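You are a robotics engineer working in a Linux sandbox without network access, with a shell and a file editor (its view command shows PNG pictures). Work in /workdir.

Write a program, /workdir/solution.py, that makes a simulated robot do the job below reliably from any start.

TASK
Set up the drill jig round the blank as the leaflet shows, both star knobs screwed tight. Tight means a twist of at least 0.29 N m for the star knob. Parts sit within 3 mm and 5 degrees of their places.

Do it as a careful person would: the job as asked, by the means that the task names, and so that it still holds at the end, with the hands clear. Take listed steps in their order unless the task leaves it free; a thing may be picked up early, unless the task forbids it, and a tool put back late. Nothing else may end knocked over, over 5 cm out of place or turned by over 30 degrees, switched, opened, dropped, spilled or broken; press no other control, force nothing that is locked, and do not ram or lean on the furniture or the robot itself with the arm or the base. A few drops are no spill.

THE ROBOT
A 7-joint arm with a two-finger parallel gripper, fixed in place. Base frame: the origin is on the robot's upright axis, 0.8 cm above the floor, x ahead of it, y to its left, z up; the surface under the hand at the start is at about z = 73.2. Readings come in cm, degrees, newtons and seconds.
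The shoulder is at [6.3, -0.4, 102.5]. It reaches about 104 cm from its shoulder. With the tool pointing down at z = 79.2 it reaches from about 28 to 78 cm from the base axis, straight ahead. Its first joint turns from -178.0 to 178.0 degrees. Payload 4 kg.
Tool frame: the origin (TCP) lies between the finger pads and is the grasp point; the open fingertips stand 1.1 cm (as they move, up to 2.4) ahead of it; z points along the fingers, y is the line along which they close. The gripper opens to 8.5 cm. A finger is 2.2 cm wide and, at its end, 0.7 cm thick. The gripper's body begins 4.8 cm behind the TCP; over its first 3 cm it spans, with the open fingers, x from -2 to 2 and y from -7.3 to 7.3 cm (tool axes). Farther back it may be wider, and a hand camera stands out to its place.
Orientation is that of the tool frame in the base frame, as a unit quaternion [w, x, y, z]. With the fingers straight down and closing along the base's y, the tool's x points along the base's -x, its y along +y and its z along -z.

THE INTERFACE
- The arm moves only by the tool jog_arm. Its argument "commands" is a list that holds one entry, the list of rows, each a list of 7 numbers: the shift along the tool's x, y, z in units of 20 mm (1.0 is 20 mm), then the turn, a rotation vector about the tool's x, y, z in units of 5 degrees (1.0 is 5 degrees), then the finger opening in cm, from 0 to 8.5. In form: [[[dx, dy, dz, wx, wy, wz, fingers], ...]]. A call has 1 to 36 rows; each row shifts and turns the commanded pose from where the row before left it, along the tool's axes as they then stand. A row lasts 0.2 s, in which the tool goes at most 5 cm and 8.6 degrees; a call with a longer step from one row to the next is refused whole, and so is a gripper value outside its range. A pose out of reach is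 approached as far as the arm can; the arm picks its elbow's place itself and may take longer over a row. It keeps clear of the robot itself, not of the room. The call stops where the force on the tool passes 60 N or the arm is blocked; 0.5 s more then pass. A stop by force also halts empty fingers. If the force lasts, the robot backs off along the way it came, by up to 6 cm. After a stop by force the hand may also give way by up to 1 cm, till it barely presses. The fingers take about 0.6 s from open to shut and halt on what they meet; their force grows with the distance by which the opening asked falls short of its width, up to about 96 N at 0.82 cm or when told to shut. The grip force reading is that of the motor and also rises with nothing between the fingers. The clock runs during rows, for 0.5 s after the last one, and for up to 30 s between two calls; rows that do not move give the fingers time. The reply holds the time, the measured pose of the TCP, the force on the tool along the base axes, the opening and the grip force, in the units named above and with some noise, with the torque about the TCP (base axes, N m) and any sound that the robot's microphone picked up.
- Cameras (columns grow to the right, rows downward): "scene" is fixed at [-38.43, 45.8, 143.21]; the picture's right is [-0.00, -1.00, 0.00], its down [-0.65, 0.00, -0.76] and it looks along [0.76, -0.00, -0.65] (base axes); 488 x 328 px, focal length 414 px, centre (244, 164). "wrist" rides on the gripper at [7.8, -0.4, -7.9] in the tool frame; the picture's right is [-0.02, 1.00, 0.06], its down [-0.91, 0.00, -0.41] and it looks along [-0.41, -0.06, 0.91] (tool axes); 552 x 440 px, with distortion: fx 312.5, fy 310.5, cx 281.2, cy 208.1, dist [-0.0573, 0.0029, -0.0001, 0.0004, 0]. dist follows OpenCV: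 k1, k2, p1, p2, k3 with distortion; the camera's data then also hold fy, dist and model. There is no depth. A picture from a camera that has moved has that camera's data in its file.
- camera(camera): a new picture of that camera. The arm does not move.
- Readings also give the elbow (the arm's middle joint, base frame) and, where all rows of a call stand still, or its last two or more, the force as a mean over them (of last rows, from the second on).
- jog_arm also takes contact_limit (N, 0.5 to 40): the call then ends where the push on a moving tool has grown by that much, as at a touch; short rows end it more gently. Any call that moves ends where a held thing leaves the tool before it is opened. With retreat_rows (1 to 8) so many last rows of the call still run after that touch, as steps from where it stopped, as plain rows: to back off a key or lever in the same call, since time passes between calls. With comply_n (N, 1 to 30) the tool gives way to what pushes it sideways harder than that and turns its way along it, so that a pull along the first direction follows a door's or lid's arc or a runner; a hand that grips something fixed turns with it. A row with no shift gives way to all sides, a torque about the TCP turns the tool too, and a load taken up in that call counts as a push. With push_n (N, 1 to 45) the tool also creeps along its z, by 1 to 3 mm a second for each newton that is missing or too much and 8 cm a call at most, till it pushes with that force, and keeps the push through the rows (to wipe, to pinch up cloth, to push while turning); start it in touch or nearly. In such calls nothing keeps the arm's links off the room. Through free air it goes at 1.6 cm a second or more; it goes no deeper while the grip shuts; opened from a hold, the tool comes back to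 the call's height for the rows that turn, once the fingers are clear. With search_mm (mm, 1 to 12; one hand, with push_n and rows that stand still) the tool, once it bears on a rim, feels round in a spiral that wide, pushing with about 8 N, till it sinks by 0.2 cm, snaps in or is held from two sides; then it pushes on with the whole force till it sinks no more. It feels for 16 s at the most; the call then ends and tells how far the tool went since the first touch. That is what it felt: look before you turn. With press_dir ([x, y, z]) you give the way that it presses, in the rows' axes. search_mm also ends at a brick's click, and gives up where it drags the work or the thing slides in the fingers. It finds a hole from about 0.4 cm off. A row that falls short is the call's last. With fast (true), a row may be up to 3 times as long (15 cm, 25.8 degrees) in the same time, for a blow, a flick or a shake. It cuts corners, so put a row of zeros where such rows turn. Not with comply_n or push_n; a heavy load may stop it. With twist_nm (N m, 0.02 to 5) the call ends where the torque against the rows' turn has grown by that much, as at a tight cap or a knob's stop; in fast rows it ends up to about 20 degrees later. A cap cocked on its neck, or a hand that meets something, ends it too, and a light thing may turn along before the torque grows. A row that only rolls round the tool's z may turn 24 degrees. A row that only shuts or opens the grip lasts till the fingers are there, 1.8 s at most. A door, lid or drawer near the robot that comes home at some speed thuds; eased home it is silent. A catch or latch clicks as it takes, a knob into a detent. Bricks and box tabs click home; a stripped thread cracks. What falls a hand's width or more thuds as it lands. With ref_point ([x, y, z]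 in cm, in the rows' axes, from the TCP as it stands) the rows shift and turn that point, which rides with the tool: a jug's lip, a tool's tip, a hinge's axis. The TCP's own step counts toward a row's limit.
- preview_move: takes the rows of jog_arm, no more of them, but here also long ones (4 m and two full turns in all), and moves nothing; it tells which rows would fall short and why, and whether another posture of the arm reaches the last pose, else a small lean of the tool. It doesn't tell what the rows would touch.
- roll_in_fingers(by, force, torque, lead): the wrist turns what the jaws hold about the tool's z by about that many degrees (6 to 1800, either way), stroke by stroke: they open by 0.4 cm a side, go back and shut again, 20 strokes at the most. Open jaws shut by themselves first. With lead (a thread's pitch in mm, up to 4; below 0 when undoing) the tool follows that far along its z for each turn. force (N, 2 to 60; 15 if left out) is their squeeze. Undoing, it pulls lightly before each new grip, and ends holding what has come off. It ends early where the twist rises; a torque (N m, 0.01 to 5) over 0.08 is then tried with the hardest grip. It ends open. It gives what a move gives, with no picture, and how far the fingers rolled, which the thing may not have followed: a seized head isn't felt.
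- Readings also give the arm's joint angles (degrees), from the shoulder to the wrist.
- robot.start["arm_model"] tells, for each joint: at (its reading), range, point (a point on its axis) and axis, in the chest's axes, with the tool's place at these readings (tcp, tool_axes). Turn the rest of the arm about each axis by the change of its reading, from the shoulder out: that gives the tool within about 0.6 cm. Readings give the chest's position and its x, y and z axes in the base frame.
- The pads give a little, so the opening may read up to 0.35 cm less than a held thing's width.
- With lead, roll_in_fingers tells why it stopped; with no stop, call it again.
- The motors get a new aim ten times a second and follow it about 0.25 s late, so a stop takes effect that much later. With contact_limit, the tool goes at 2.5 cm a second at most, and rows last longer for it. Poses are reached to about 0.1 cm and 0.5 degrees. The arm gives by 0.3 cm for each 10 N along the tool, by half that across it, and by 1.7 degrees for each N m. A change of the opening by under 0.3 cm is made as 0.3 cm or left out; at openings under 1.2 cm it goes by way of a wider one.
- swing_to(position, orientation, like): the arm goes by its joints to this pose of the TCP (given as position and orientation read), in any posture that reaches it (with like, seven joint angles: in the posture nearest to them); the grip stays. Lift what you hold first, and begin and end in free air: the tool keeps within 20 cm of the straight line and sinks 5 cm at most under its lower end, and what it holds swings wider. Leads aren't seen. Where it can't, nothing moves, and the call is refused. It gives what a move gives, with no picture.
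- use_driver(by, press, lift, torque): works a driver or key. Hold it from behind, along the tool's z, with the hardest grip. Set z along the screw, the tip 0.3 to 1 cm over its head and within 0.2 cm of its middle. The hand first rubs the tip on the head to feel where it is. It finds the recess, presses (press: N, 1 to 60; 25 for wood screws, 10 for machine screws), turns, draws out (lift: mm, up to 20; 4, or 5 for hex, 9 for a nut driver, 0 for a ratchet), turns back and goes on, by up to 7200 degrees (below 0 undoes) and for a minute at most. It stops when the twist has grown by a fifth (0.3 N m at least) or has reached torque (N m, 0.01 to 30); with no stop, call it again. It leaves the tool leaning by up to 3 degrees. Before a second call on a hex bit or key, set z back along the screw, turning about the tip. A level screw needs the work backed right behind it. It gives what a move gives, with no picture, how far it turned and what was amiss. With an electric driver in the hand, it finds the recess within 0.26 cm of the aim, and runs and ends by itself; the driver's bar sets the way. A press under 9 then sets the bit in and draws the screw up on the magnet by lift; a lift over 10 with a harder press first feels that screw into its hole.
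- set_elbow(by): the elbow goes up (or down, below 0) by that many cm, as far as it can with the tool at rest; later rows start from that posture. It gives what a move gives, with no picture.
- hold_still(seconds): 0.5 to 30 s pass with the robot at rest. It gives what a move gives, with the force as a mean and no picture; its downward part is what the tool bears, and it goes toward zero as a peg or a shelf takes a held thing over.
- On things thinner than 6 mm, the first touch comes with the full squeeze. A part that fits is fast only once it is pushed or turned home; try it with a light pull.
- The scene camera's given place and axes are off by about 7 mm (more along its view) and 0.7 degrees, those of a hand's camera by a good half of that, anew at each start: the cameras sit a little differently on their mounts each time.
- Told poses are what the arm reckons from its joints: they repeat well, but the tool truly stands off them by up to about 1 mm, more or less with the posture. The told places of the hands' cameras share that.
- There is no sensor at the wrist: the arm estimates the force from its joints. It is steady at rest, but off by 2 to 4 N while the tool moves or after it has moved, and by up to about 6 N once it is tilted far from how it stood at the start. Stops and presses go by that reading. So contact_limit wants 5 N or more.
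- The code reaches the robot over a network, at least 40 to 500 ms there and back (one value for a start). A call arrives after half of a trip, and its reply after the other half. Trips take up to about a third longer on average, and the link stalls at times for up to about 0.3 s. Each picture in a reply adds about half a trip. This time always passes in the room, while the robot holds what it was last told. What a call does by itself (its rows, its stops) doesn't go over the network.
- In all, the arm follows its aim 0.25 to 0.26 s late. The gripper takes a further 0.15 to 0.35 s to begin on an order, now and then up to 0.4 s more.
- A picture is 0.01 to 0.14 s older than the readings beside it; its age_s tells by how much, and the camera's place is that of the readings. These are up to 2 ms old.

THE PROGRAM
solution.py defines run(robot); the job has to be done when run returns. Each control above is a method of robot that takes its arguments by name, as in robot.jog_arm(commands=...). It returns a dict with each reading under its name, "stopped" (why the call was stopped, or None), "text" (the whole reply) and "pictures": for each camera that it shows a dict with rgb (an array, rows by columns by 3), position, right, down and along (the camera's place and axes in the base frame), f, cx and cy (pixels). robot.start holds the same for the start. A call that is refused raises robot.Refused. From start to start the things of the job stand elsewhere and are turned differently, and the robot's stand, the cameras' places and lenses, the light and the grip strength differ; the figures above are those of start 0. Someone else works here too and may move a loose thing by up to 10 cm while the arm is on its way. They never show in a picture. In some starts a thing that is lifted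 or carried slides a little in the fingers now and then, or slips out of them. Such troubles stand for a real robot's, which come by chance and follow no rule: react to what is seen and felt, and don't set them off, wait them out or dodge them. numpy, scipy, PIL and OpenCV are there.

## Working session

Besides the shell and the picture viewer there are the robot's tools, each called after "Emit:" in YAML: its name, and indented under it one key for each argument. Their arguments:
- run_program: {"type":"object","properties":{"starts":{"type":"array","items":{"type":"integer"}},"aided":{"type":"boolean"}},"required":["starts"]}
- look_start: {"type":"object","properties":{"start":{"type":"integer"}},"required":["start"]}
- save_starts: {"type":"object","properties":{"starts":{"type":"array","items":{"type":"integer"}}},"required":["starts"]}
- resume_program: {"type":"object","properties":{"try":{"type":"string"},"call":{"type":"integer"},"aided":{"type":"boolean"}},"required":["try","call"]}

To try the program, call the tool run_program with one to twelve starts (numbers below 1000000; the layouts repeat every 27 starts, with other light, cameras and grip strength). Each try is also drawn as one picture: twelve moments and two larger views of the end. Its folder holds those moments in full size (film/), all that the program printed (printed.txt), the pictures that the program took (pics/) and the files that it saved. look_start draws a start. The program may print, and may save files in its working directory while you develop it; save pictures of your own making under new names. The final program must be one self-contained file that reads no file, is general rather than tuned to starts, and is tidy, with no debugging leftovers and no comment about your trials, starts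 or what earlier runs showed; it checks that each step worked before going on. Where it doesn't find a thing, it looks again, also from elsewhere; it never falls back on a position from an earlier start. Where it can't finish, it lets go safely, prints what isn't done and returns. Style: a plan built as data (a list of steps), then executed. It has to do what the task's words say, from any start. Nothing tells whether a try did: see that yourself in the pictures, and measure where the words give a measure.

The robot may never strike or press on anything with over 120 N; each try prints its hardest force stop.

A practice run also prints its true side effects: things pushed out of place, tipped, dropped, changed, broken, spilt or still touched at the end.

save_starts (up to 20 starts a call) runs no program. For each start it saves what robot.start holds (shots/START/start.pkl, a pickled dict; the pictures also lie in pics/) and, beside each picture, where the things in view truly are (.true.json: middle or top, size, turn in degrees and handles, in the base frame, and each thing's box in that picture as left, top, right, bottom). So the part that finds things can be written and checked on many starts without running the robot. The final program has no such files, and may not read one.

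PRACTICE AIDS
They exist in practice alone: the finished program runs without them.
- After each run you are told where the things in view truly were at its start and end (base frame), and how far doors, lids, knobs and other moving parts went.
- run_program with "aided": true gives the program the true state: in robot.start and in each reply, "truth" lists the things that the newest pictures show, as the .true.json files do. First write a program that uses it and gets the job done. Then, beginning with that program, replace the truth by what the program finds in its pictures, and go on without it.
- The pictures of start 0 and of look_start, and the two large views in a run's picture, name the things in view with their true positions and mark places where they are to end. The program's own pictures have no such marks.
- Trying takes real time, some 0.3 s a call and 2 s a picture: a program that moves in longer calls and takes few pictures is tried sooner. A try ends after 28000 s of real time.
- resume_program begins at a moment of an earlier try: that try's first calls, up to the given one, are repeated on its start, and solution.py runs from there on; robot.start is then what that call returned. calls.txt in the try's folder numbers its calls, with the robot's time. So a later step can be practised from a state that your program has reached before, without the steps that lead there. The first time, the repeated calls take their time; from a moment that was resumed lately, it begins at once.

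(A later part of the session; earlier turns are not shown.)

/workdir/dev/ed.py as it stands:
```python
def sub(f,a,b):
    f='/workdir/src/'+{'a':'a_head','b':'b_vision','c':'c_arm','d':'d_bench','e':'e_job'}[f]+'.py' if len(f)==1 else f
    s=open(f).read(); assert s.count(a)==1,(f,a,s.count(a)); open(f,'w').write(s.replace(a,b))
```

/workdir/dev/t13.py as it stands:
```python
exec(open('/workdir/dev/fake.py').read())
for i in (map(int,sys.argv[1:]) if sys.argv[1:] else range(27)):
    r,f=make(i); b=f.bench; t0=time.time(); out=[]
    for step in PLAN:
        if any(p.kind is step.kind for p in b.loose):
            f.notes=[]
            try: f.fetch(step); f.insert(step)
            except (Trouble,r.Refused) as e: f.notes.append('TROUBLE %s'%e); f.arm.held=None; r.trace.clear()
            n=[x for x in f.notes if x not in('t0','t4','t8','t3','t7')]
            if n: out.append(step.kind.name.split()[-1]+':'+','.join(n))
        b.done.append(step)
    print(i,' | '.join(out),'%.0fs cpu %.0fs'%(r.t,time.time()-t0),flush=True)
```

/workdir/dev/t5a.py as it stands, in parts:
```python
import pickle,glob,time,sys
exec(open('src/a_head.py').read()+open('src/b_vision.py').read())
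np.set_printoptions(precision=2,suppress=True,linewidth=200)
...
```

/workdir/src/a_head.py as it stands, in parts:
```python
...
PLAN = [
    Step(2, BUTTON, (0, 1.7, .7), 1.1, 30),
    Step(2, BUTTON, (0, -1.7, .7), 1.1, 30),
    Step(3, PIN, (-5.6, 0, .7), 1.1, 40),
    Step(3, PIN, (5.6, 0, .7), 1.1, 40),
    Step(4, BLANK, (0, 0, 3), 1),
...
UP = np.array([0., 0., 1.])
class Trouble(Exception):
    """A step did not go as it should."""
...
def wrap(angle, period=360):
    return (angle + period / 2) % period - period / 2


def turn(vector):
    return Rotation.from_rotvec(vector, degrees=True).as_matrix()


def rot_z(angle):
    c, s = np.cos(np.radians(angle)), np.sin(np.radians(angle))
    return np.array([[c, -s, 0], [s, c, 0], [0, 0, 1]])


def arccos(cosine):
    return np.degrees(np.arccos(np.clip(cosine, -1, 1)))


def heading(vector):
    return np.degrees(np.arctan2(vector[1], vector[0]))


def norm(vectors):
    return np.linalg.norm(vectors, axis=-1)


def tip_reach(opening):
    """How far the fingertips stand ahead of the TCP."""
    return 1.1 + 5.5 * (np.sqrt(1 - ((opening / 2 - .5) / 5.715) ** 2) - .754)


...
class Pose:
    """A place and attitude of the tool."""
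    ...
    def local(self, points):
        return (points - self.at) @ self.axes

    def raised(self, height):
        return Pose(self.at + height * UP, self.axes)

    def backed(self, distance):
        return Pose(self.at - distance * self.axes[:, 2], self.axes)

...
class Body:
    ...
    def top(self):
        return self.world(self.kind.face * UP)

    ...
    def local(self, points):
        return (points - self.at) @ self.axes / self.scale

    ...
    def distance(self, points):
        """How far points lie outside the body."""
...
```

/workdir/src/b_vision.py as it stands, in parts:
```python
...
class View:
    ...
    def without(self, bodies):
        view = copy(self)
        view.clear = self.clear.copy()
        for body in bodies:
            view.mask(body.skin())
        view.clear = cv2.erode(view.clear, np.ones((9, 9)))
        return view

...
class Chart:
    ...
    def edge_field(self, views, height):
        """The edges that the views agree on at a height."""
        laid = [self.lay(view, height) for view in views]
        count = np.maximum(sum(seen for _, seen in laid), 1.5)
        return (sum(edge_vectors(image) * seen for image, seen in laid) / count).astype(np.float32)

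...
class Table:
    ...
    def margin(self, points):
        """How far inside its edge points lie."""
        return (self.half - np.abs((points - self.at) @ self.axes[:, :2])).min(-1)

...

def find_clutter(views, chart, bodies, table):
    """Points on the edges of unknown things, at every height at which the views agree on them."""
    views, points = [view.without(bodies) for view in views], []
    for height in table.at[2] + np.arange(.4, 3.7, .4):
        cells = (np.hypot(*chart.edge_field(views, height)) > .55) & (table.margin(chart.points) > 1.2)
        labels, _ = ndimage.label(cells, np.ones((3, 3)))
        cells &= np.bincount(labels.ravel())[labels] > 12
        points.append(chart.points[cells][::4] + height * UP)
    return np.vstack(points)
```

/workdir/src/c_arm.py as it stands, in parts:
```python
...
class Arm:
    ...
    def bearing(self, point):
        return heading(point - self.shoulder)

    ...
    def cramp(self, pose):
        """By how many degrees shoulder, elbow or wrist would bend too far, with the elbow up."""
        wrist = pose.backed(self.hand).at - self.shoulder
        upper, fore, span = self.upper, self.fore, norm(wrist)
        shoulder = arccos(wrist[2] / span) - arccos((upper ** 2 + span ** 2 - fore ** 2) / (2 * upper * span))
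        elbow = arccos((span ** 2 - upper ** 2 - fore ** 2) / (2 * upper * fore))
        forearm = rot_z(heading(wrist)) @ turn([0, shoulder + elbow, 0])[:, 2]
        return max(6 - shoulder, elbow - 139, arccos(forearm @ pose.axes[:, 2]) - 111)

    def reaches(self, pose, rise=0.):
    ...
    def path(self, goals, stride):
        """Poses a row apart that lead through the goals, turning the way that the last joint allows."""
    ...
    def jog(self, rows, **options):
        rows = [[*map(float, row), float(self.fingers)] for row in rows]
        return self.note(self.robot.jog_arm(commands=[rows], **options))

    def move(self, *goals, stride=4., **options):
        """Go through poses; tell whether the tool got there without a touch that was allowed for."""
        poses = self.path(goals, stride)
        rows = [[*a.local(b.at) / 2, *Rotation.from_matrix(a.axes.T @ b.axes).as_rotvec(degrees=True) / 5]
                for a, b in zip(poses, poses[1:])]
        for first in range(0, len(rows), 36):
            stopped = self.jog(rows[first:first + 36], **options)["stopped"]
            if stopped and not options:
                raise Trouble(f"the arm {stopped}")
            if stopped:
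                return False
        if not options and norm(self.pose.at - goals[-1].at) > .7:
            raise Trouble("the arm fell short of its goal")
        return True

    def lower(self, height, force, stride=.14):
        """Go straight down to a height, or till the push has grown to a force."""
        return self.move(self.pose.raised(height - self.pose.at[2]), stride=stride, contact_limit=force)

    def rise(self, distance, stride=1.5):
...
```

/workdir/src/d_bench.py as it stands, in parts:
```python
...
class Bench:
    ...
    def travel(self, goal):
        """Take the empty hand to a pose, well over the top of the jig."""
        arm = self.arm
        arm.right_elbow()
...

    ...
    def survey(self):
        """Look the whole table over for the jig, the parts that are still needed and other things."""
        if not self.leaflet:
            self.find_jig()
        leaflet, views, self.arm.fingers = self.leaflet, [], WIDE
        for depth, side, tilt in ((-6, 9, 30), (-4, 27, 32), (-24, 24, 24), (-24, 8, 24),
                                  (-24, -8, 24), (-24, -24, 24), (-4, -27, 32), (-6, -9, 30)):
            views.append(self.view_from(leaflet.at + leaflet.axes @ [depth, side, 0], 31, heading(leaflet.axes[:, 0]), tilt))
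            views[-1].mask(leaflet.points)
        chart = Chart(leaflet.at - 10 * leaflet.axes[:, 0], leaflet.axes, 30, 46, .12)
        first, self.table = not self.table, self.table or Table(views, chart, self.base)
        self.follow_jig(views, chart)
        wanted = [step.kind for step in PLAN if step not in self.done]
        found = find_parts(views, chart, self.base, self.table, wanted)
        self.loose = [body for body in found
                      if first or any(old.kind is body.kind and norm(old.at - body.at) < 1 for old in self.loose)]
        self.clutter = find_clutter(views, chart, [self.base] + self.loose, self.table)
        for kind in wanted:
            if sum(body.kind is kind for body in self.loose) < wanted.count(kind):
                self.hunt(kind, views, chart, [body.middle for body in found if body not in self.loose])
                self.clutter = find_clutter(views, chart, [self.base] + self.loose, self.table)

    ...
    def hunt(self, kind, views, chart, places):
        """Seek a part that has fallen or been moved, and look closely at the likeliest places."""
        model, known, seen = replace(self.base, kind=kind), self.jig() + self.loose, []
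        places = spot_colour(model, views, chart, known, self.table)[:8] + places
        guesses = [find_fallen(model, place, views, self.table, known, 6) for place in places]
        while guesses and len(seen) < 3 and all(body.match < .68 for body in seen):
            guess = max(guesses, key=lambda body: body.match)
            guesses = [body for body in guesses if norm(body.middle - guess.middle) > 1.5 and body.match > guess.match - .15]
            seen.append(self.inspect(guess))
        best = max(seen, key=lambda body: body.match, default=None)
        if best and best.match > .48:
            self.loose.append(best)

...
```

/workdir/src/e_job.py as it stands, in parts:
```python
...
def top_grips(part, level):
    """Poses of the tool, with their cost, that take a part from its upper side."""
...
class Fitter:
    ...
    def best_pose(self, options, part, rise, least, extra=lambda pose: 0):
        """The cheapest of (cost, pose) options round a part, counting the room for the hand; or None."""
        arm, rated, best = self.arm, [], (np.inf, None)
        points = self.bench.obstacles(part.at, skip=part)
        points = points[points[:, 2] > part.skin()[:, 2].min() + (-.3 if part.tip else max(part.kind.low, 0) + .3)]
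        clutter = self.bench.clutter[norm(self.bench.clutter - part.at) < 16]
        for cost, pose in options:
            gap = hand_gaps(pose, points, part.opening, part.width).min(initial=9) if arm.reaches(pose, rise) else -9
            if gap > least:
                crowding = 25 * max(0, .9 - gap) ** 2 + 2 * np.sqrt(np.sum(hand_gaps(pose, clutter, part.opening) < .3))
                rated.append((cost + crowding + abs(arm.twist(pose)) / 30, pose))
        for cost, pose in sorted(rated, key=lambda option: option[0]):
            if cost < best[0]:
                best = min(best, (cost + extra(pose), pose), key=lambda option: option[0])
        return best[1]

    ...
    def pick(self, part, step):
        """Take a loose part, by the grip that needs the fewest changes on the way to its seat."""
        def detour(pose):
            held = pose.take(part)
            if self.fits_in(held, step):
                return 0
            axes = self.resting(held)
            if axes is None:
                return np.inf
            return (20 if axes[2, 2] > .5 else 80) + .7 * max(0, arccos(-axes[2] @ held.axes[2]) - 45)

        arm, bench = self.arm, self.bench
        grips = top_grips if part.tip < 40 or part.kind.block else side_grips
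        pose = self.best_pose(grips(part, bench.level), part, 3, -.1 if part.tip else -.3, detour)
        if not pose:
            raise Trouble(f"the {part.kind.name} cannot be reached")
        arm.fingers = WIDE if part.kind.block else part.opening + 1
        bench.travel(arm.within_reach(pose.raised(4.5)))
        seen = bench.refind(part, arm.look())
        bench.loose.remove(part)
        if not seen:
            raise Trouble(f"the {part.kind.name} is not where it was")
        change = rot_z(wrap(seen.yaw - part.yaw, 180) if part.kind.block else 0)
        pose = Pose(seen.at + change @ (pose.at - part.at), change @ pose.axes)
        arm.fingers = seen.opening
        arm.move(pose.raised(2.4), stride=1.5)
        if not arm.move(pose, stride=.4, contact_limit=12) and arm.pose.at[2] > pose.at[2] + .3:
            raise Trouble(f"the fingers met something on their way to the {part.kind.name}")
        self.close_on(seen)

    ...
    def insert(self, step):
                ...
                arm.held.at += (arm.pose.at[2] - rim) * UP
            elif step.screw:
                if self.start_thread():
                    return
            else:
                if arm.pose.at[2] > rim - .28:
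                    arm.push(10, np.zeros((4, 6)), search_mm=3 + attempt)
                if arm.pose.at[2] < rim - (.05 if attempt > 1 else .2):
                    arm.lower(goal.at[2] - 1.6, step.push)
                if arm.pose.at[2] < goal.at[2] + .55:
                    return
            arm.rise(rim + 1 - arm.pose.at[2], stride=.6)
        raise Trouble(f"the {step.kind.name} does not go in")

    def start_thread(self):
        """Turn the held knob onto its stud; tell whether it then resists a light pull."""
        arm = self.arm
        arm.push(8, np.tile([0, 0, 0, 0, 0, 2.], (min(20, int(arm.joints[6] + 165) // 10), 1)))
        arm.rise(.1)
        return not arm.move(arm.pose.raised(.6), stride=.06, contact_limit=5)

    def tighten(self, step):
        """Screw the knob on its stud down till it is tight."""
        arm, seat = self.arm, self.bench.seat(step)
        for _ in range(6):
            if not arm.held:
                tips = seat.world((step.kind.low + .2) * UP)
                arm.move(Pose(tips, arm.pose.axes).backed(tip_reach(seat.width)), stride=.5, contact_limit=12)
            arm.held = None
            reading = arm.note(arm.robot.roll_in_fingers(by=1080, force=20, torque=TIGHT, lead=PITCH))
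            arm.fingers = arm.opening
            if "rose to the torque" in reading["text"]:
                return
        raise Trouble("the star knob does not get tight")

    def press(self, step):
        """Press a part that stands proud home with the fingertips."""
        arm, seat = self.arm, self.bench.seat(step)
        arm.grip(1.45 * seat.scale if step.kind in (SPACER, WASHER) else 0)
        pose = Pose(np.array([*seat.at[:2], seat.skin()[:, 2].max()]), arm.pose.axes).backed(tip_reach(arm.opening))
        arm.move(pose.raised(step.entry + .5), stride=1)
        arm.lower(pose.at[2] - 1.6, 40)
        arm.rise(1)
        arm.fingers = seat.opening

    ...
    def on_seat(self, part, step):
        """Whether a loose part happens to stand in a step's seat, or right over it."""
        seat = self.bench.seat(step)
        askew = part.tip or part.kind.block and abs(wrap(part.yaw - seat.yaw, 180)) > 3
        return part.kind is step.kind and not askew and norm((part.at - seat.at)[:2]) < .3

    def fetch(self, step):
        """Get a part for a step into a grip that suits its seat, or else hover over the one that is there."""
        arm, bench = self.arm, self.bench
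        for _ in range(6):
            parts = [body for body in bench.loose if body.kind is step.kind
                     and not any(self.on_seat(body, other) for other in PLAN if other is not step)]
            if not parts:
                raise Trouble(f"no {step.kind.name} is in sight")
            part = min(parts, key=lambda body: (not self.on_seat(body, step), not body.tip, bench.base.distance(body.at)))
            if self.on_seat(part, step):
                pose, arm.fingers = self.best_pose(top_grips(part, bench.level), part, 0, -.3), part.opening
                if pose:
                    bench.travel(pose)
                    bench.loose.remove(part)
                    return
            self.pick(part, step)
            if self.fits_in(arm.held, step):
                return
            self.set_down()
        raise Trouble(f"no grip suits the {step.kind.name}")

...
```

View /tmp/a.png

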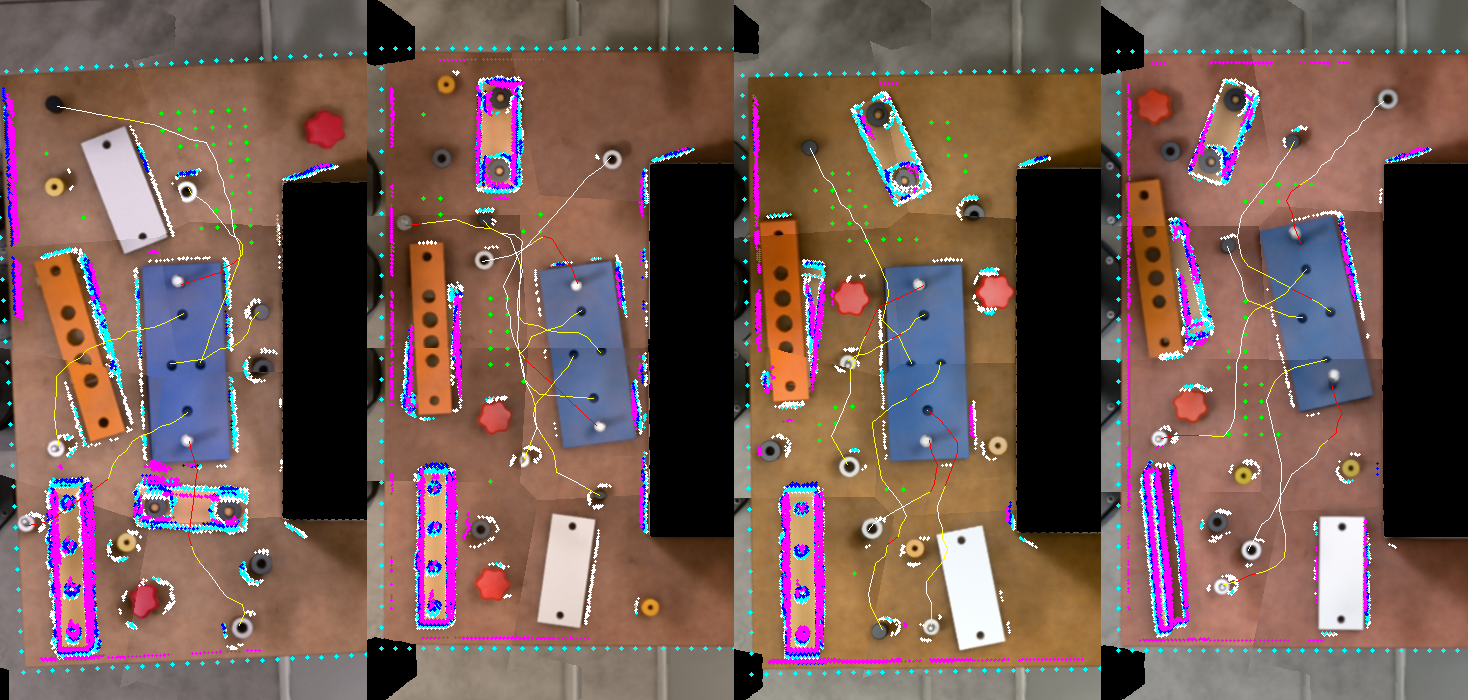

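```bash
cd /workdir && python3 - <<'EOF'
exec(open('dev/ed.py').read())
s=open('src/b_vision.py').read(); i=s.index('def find_clutter')
s=s[:i]+'''def find_clutter(views, chart, bodies, table):
    """Points on the edges of unknown things, at every height at which the views agree on them."""
    views, points = [view.without(bodies) for view in views], []
    apart = np.min([body.distance(chart.points + body.top[2] * UP) for body in bodies
                    if body.at[2] < table.at[2] + .7], 0) > 1.1
    for height in np.arange(.4, 3.7, .4):
        cells = np.hypot(*chart.edge_field(views, table.at[2] + height)) > .55
        labels, _ = ndimage.label(cells & apart & (table.margin(chart.points) > 1.2 + height / 2), np.ones((3, 3)))
        cells = (labels > 0) & (np.bincount(labels.ravel())[labels] > 20)
        points.append(chart.points[cells][::4] + (table.at[2] + height) * UP)
    return np.vstack(points)


'''
open('src/b_vision.py','w').write(s)
sub('d',"(-24, 24, 24), (-24, 8, 24),\n                                  (-24, -8, 24), (-24, -24, 24),","(-24, 24, 10), (-24, 8, 24),\n                                  (-24, -8, 8), (-24, -24, 24),")
# arm
sub('c','''        """By how many degrees shoulder, elbow or wrist would bend too far, with the elbow up."""''','''        """By how many degrees a joint would go too far, or the wrist be too straight, with the elbow up."""''')
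sub('c','''        forearm = rot_z(heading(wrist)) @ turn([0, shoulder + elbow, 0])[:, 2]
        return max(6 - shoulder, elbow - 139, arccos(forearm @ pose.axes[:, 2]) - 111)
''','''        under, _, forearm = (rot_z(heading(wrist)) @ turn([0, shoulder + elbow, 0])).T @ pose.axes
        return max(6 - shoulder, elbow - 139, arccos(forearm[2]) - 111, arccos(under[2]) - 84, abs(heading(forearm)) - 150)
''')
sub('c','''    def move(self, *goals, stride=4., **options):
        """Go through poses; tell whether the tool got there without a touch that was allowed for."""
        poses = self.path(goals, stride)
        rows = [[*a.local(b.at) / 2, *Rotation.from_matrix(a.axes.T @ b.axes).as_rotvec(degrees=True) / 5]
                for a, b in zip(poses, poses[1:])]
        for first in range(0, len(rows), 36):
            stopped = self.jog(rows[first:first + 36], **options)["stopped"]
            if stopped and not options:
                raise Trouble(f"the arm {stopped}")
            if stopped:
                return False
        if not options and norm(self.pose.at - goals[-1].at) > .7:
            raise Trouble("the arm fell short of its goal")
        return True

    def lower(self, height, force, stride=.14):
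        """Go straight down to a height, or till the push has grown to a force."""
        return self.move(self.pose.raised(height - self.pose.at[2]), stride=stride, contact_limit=force)
''','''    def follow(self, goals, stride, **options):
        """Go through poses; tell why the tool was stopped, if it was."""
        poses = self.path(goals, stride)
        rows = [[*a.local(b.at) / 2, *Rotation.from_matrix(a.axes.T @ b.axes).as_rotvec(degrees=True) / 5]
                for a, b in zip(poses, poses[1:])]
        stops = (self.jog(rows[first:first + 36], **options)["stopped"] for first in range(0, len(rows), 36))
        return next(filter(None, stops), None)

    def move(self, *goals, stride=4.):
        """Go through poses in free air. After a push the arm's aim lies deeper than the tool, which takes a second go."""
        for rest in (goals, goals[-1:]):
            stopped = self.follow(rest, stride)
            if stopped:
                raise Trouble(f"the arm {stopped}")
            if not .4 < norm(self.pose.at - goals[-1].at) < 4.5:
                break
        if norm(self.pose.at - goals[-1].at) > .7:
            raise Trouble("the arm fell short of its goal")

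    def touches(self, goal, force, stride=.14):
        """Go to a pose; tell whether a push of that force ended the move."""
        stride = max(stride, norm(goal.at - self.pose.at) / 35)
        return bool(self.follow([goal], stride, contact_limit=force))

    def lower(self, height, force, stride=.14):
        """Go straight down to a height, or till the push has grown to a force."""
        self.touches(self.pose.raised(height - self.pose.at[2]), force, stride)

    def bear_down(self, height, force):
        """Press on something at about a height. The arm gives upward and outward, so it aims the other way."""
        give = force / 11 * (UP + .07 * rot_z(self.bearing(self.pose.at))[:, 0])
        self.touches(Pose(np.array([*self.pose.at[:2], height]) - give, self.pose.axes), force)
''')
sub('e',"if not arm.move(pose, stride=.4, contact_limit=12) and","if arm.touches(pose, 12, stride=.4) and")
sub('e',"arm.lower(goal.at[2] - 1.6, step.push)","arm.bear_down(goal.at[2], step.push)")
sub('e',"return not arm.move(arm.pose.raised(.6), stride=.06, contact_limit=5)","return arm.touches(arm.pose.raised(.9), 5, stride=.06)")
sub('e',"arm.move(Pose(tips, arm.pose.axes).backed(tip_reach(seat.width)), stride=.5, contact_limit=12)","arm.touches(Pose(tips, arm.pose.axes).backed(tip_reach(seat.width)), 12, stride=.5)")
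sub('e',"arm.lower(pose.at[2] - 1.6, 40)","arm.bear_down(pose.at[2], 40)")
sub('e',"""        clutter = self.bench.clutter[norm(self.bench.clutter - part.at) < 16]
""","""        clutter = self.bench.clutter
        clutter = clutter[(norm(clutter - part.at) < 16) & (clutter[:, 2] > self.bench.level + 1)]
""")
sub('e',"+ 2 * np.sqrt(np.sum(","+ 1.2 * np.sqrt(np.sum(")
sub('e','''        askew = part.tip or part.kind.block and abs(wrap(part.yaw - seat.yaw, 180)) > 3
        return part.kind is step.kind and not askew and norm((part.at - seat.at)[:2]) < .3
''','''        askew = max(part.tip, abs(wrap(part.yaw - seat.yaw, 180))) > 3 if part.kind.block else 18 < part.tip < 162
        return part.kind is step.kind and not askew and norm((part.middle - seat.at)[:2]) < .35
''')
sub('e','''                pose, arm.fingers = self.best_pose(top_grips(part, bench.level), part, 0, -.3), part.opening
                if pose:
                    bench.travel(pose)
                    bench.loose.remove(part)
                    return
''','''                bench.loose.remove(part)
                self.hover(step)
                return
''')
sub('e','''    def fetch(self, step):''','''    def hover(self, step):
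        """Bring the open fingers over a seat."""
        seat = self.bench.seat(step)
        pose = self.best_pose(top_grips(seat, self.bench.level), seat, 1, -.3)
        if not pose:
            raise Trouble(f"the seat of the {step.kind.name} cannot be reached")
        self.arm.fingers = seat.opening
        self.bench.travel(pose.raised(1))

    def fetch(self, step):''')
sub('d','''        for kind in wanted:
            if sum(body.kind is kind for body in self.loose) < wanted.count(kind):
                self.hunt(kind, views, chart, [body.middle for body in found if body not in self.loose])
''','''        places = [body.middle for body in found + [self.seat(PLAN[len(self.done)])] if body not in self.loose]
        for kind in wanted:
            if sum(body.kind is kind for body in self.loose) < wanted.count(kind):
                self.hunt(kind, views, chart, places)
''')
sub('d',"best.match > .48","best.match > .55")
EOF
export OMP_NUM_THREADS=1 OPENBLAS_NUM_THREADS=1; (python3 dev/t27.py 3 50 > /tmp/o1 2>&1 &  python3 dev/t13.py 4 5 13 14 16 20 22 23 24 26 >/tmp/o2 2>&1; wait); grep -E "TROUBLE|lying.*lying|h-|p-|J7|Error|CRAMP" /tmp/o1| cut -c1-200; cat /tmp/o2
```

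```text
13 black bush tip 180 r54 dir-62 gap3.8 pick h0.8 p9.0 CRAMP5,t136,STAGE-lying r56 d107 g3.4,t64,STAGE,t0 66s cpu4
18 star knob tip 62 r70 dir-12 gap0.4 pick h0.7 p9.0 CRAMP16,t76,STAGE-lying r68 d116 g3.8,t44,STAGE,t0 69s cpu6
24 washer tip 90 r78 dir57 gap5.6 pick h3.1 p9.0 CRAMP22,t96,STAGE-lying r68 d-107 g4.8,t92,STAGE-lying r68 d-107 g4.8,t92,STAGE-lying r68 d-107 g4.8,t92,STAGE-lying r68 d-107 g4.8,t92,STAGE-lying r68
26 spacer tip 90 r87 dir-90 gap6.3 TROUBLE the spacer cannot be reached 0s cpu0
5 black bush tip 75 r60 dir-131 gap7.6 pick h3.3 p9.0 CRAMP26,t44,STAGE,t0 42s cpu2
13 star knob tip 180 r53 dir-107 gap2.9 pick h0.9 p9.0 CRAMP5,t136,STAGE-lying r56 d107 g3.1,t68,STAGE,t0 67s cpu8
18 locating pin tip 90 r66 dir-93 gap0.8 pick h0.1 p9.0 CRAMP16,t64,STAGE,t0 54s cpu2
4 black bush tip 90 r55 dir55 gap4.6 pick h0.8 p9.0 CRAMP16,t52,STAGE,t0 44s cpu2
25 washer tip 90 r69 dir-105 gap-0.2 t92,STAGE-lying r67 d-108 g8.1,t92,STAGE-lying r67 d-108 g8.1,t92,STAGE-lying r67 d-108 g8.1,t92,STAGE-lying r67 d-108 g8.1,t92,STAGE-lying r67 d-108 g8.1,t92,STAG
3 locating pin tip 90 r67 dir109 gap1.8 pick h-0.1 p9.0 ,t76,stage h0.2 p1.0 ,STAGE-lying r66 d-107 g3.5,t44,STAGE,t0 66s cpu3
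9 gold bush tip 75 r65 dir154 gap2.3 pick h-0.0 p9.0 ,t44,STAGE,t0 44s cpu1
13 black bush tip 75 r45 dir174 gap8.6 pick h4.8 p9.0 CRAMP5,t76,STAGE-lying r48 d-109 g5.8,t48,STAGE,t0 70s cpu4
23 rest button tip 90 r86 dir85 gap1.0 TROUBLE the rest button cannot be reached 0s cpu0
13 locating pin tip 90 r64 dir26 gap2.7 pick h1.1 p9.0 CRAMP5,t88,STAGE-lying r64 d-110 g4.0,t64,STAGE,t0 64s cpu2
17 rest button tip 90 r61 dir32 gap1.4 TROUBLE the rest button cannot be reached 0s cpu0
18 locating pin tip 90 r80 dir-111 gap2.5 pick h0.3 p9.0 CRAMP16,t44,STAGE,t0 44s cpu1
24 black bush tip 180 r75 dir-37 gap1.6 TROUBLE the black bush cannot be reached 0s cpu1
6 locating pin tip 90 r61 dir55 gap1.7 pick h0.9 p9.0 CRAMP17,t56,STAGE,t0 46s cpu2
19 spacer tip 90 r53 dir4 gap3.9 pick h2.9 p9.0 CRAMP15,t52,STAGE,t0 48s cpu1
13 star knob tip 180 r56 dir64 gap10.5 pick h5.6 p9.0 CRAMP5,t136,STAGE-lying r57 d106 g11.0,t44,STAGE,t0 71s cpu7
4 button:pick h0.1 p9.0 CRAMP16,t16 | bush:pick h-0.1 p9.0 ,t16 274s cpu 5s
5 button:pick h1.0 p9.0 CRAMP26 | bush:t44,STAGE 298s cpu 6s
13 button:pick h1.1 p9.0 CRAMP5 | spacer:pick h0.2 p9.0 ,t16 | bush:t16 | washer:t32,STAGE 305s cpu 6s
14 blank:t16 | bush:t28,STAGE 296s cpu 6s
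16 plate:carry h1.7 p0.2  | bush:t20,STAGE | knob:t32,STAGE 314s cpu 6s
20 button:t28,STAGE | bush:t16 283s cpu 5s
22 blank:t28 277s cpu 5s
23 blank:t16 | bush:t16 | knob:pick h-0.3 p9.0 ,carry h0.3 p1.0  280s cpu 6s
24 button:pick h1.8 p9.0 CRAMP22 | bush:pick h0.0 p9.0 ,t44,STAGE | bush:t16 303s cpu 6s
26 pin:t12 | blank:t24 280s cpu 6s
```

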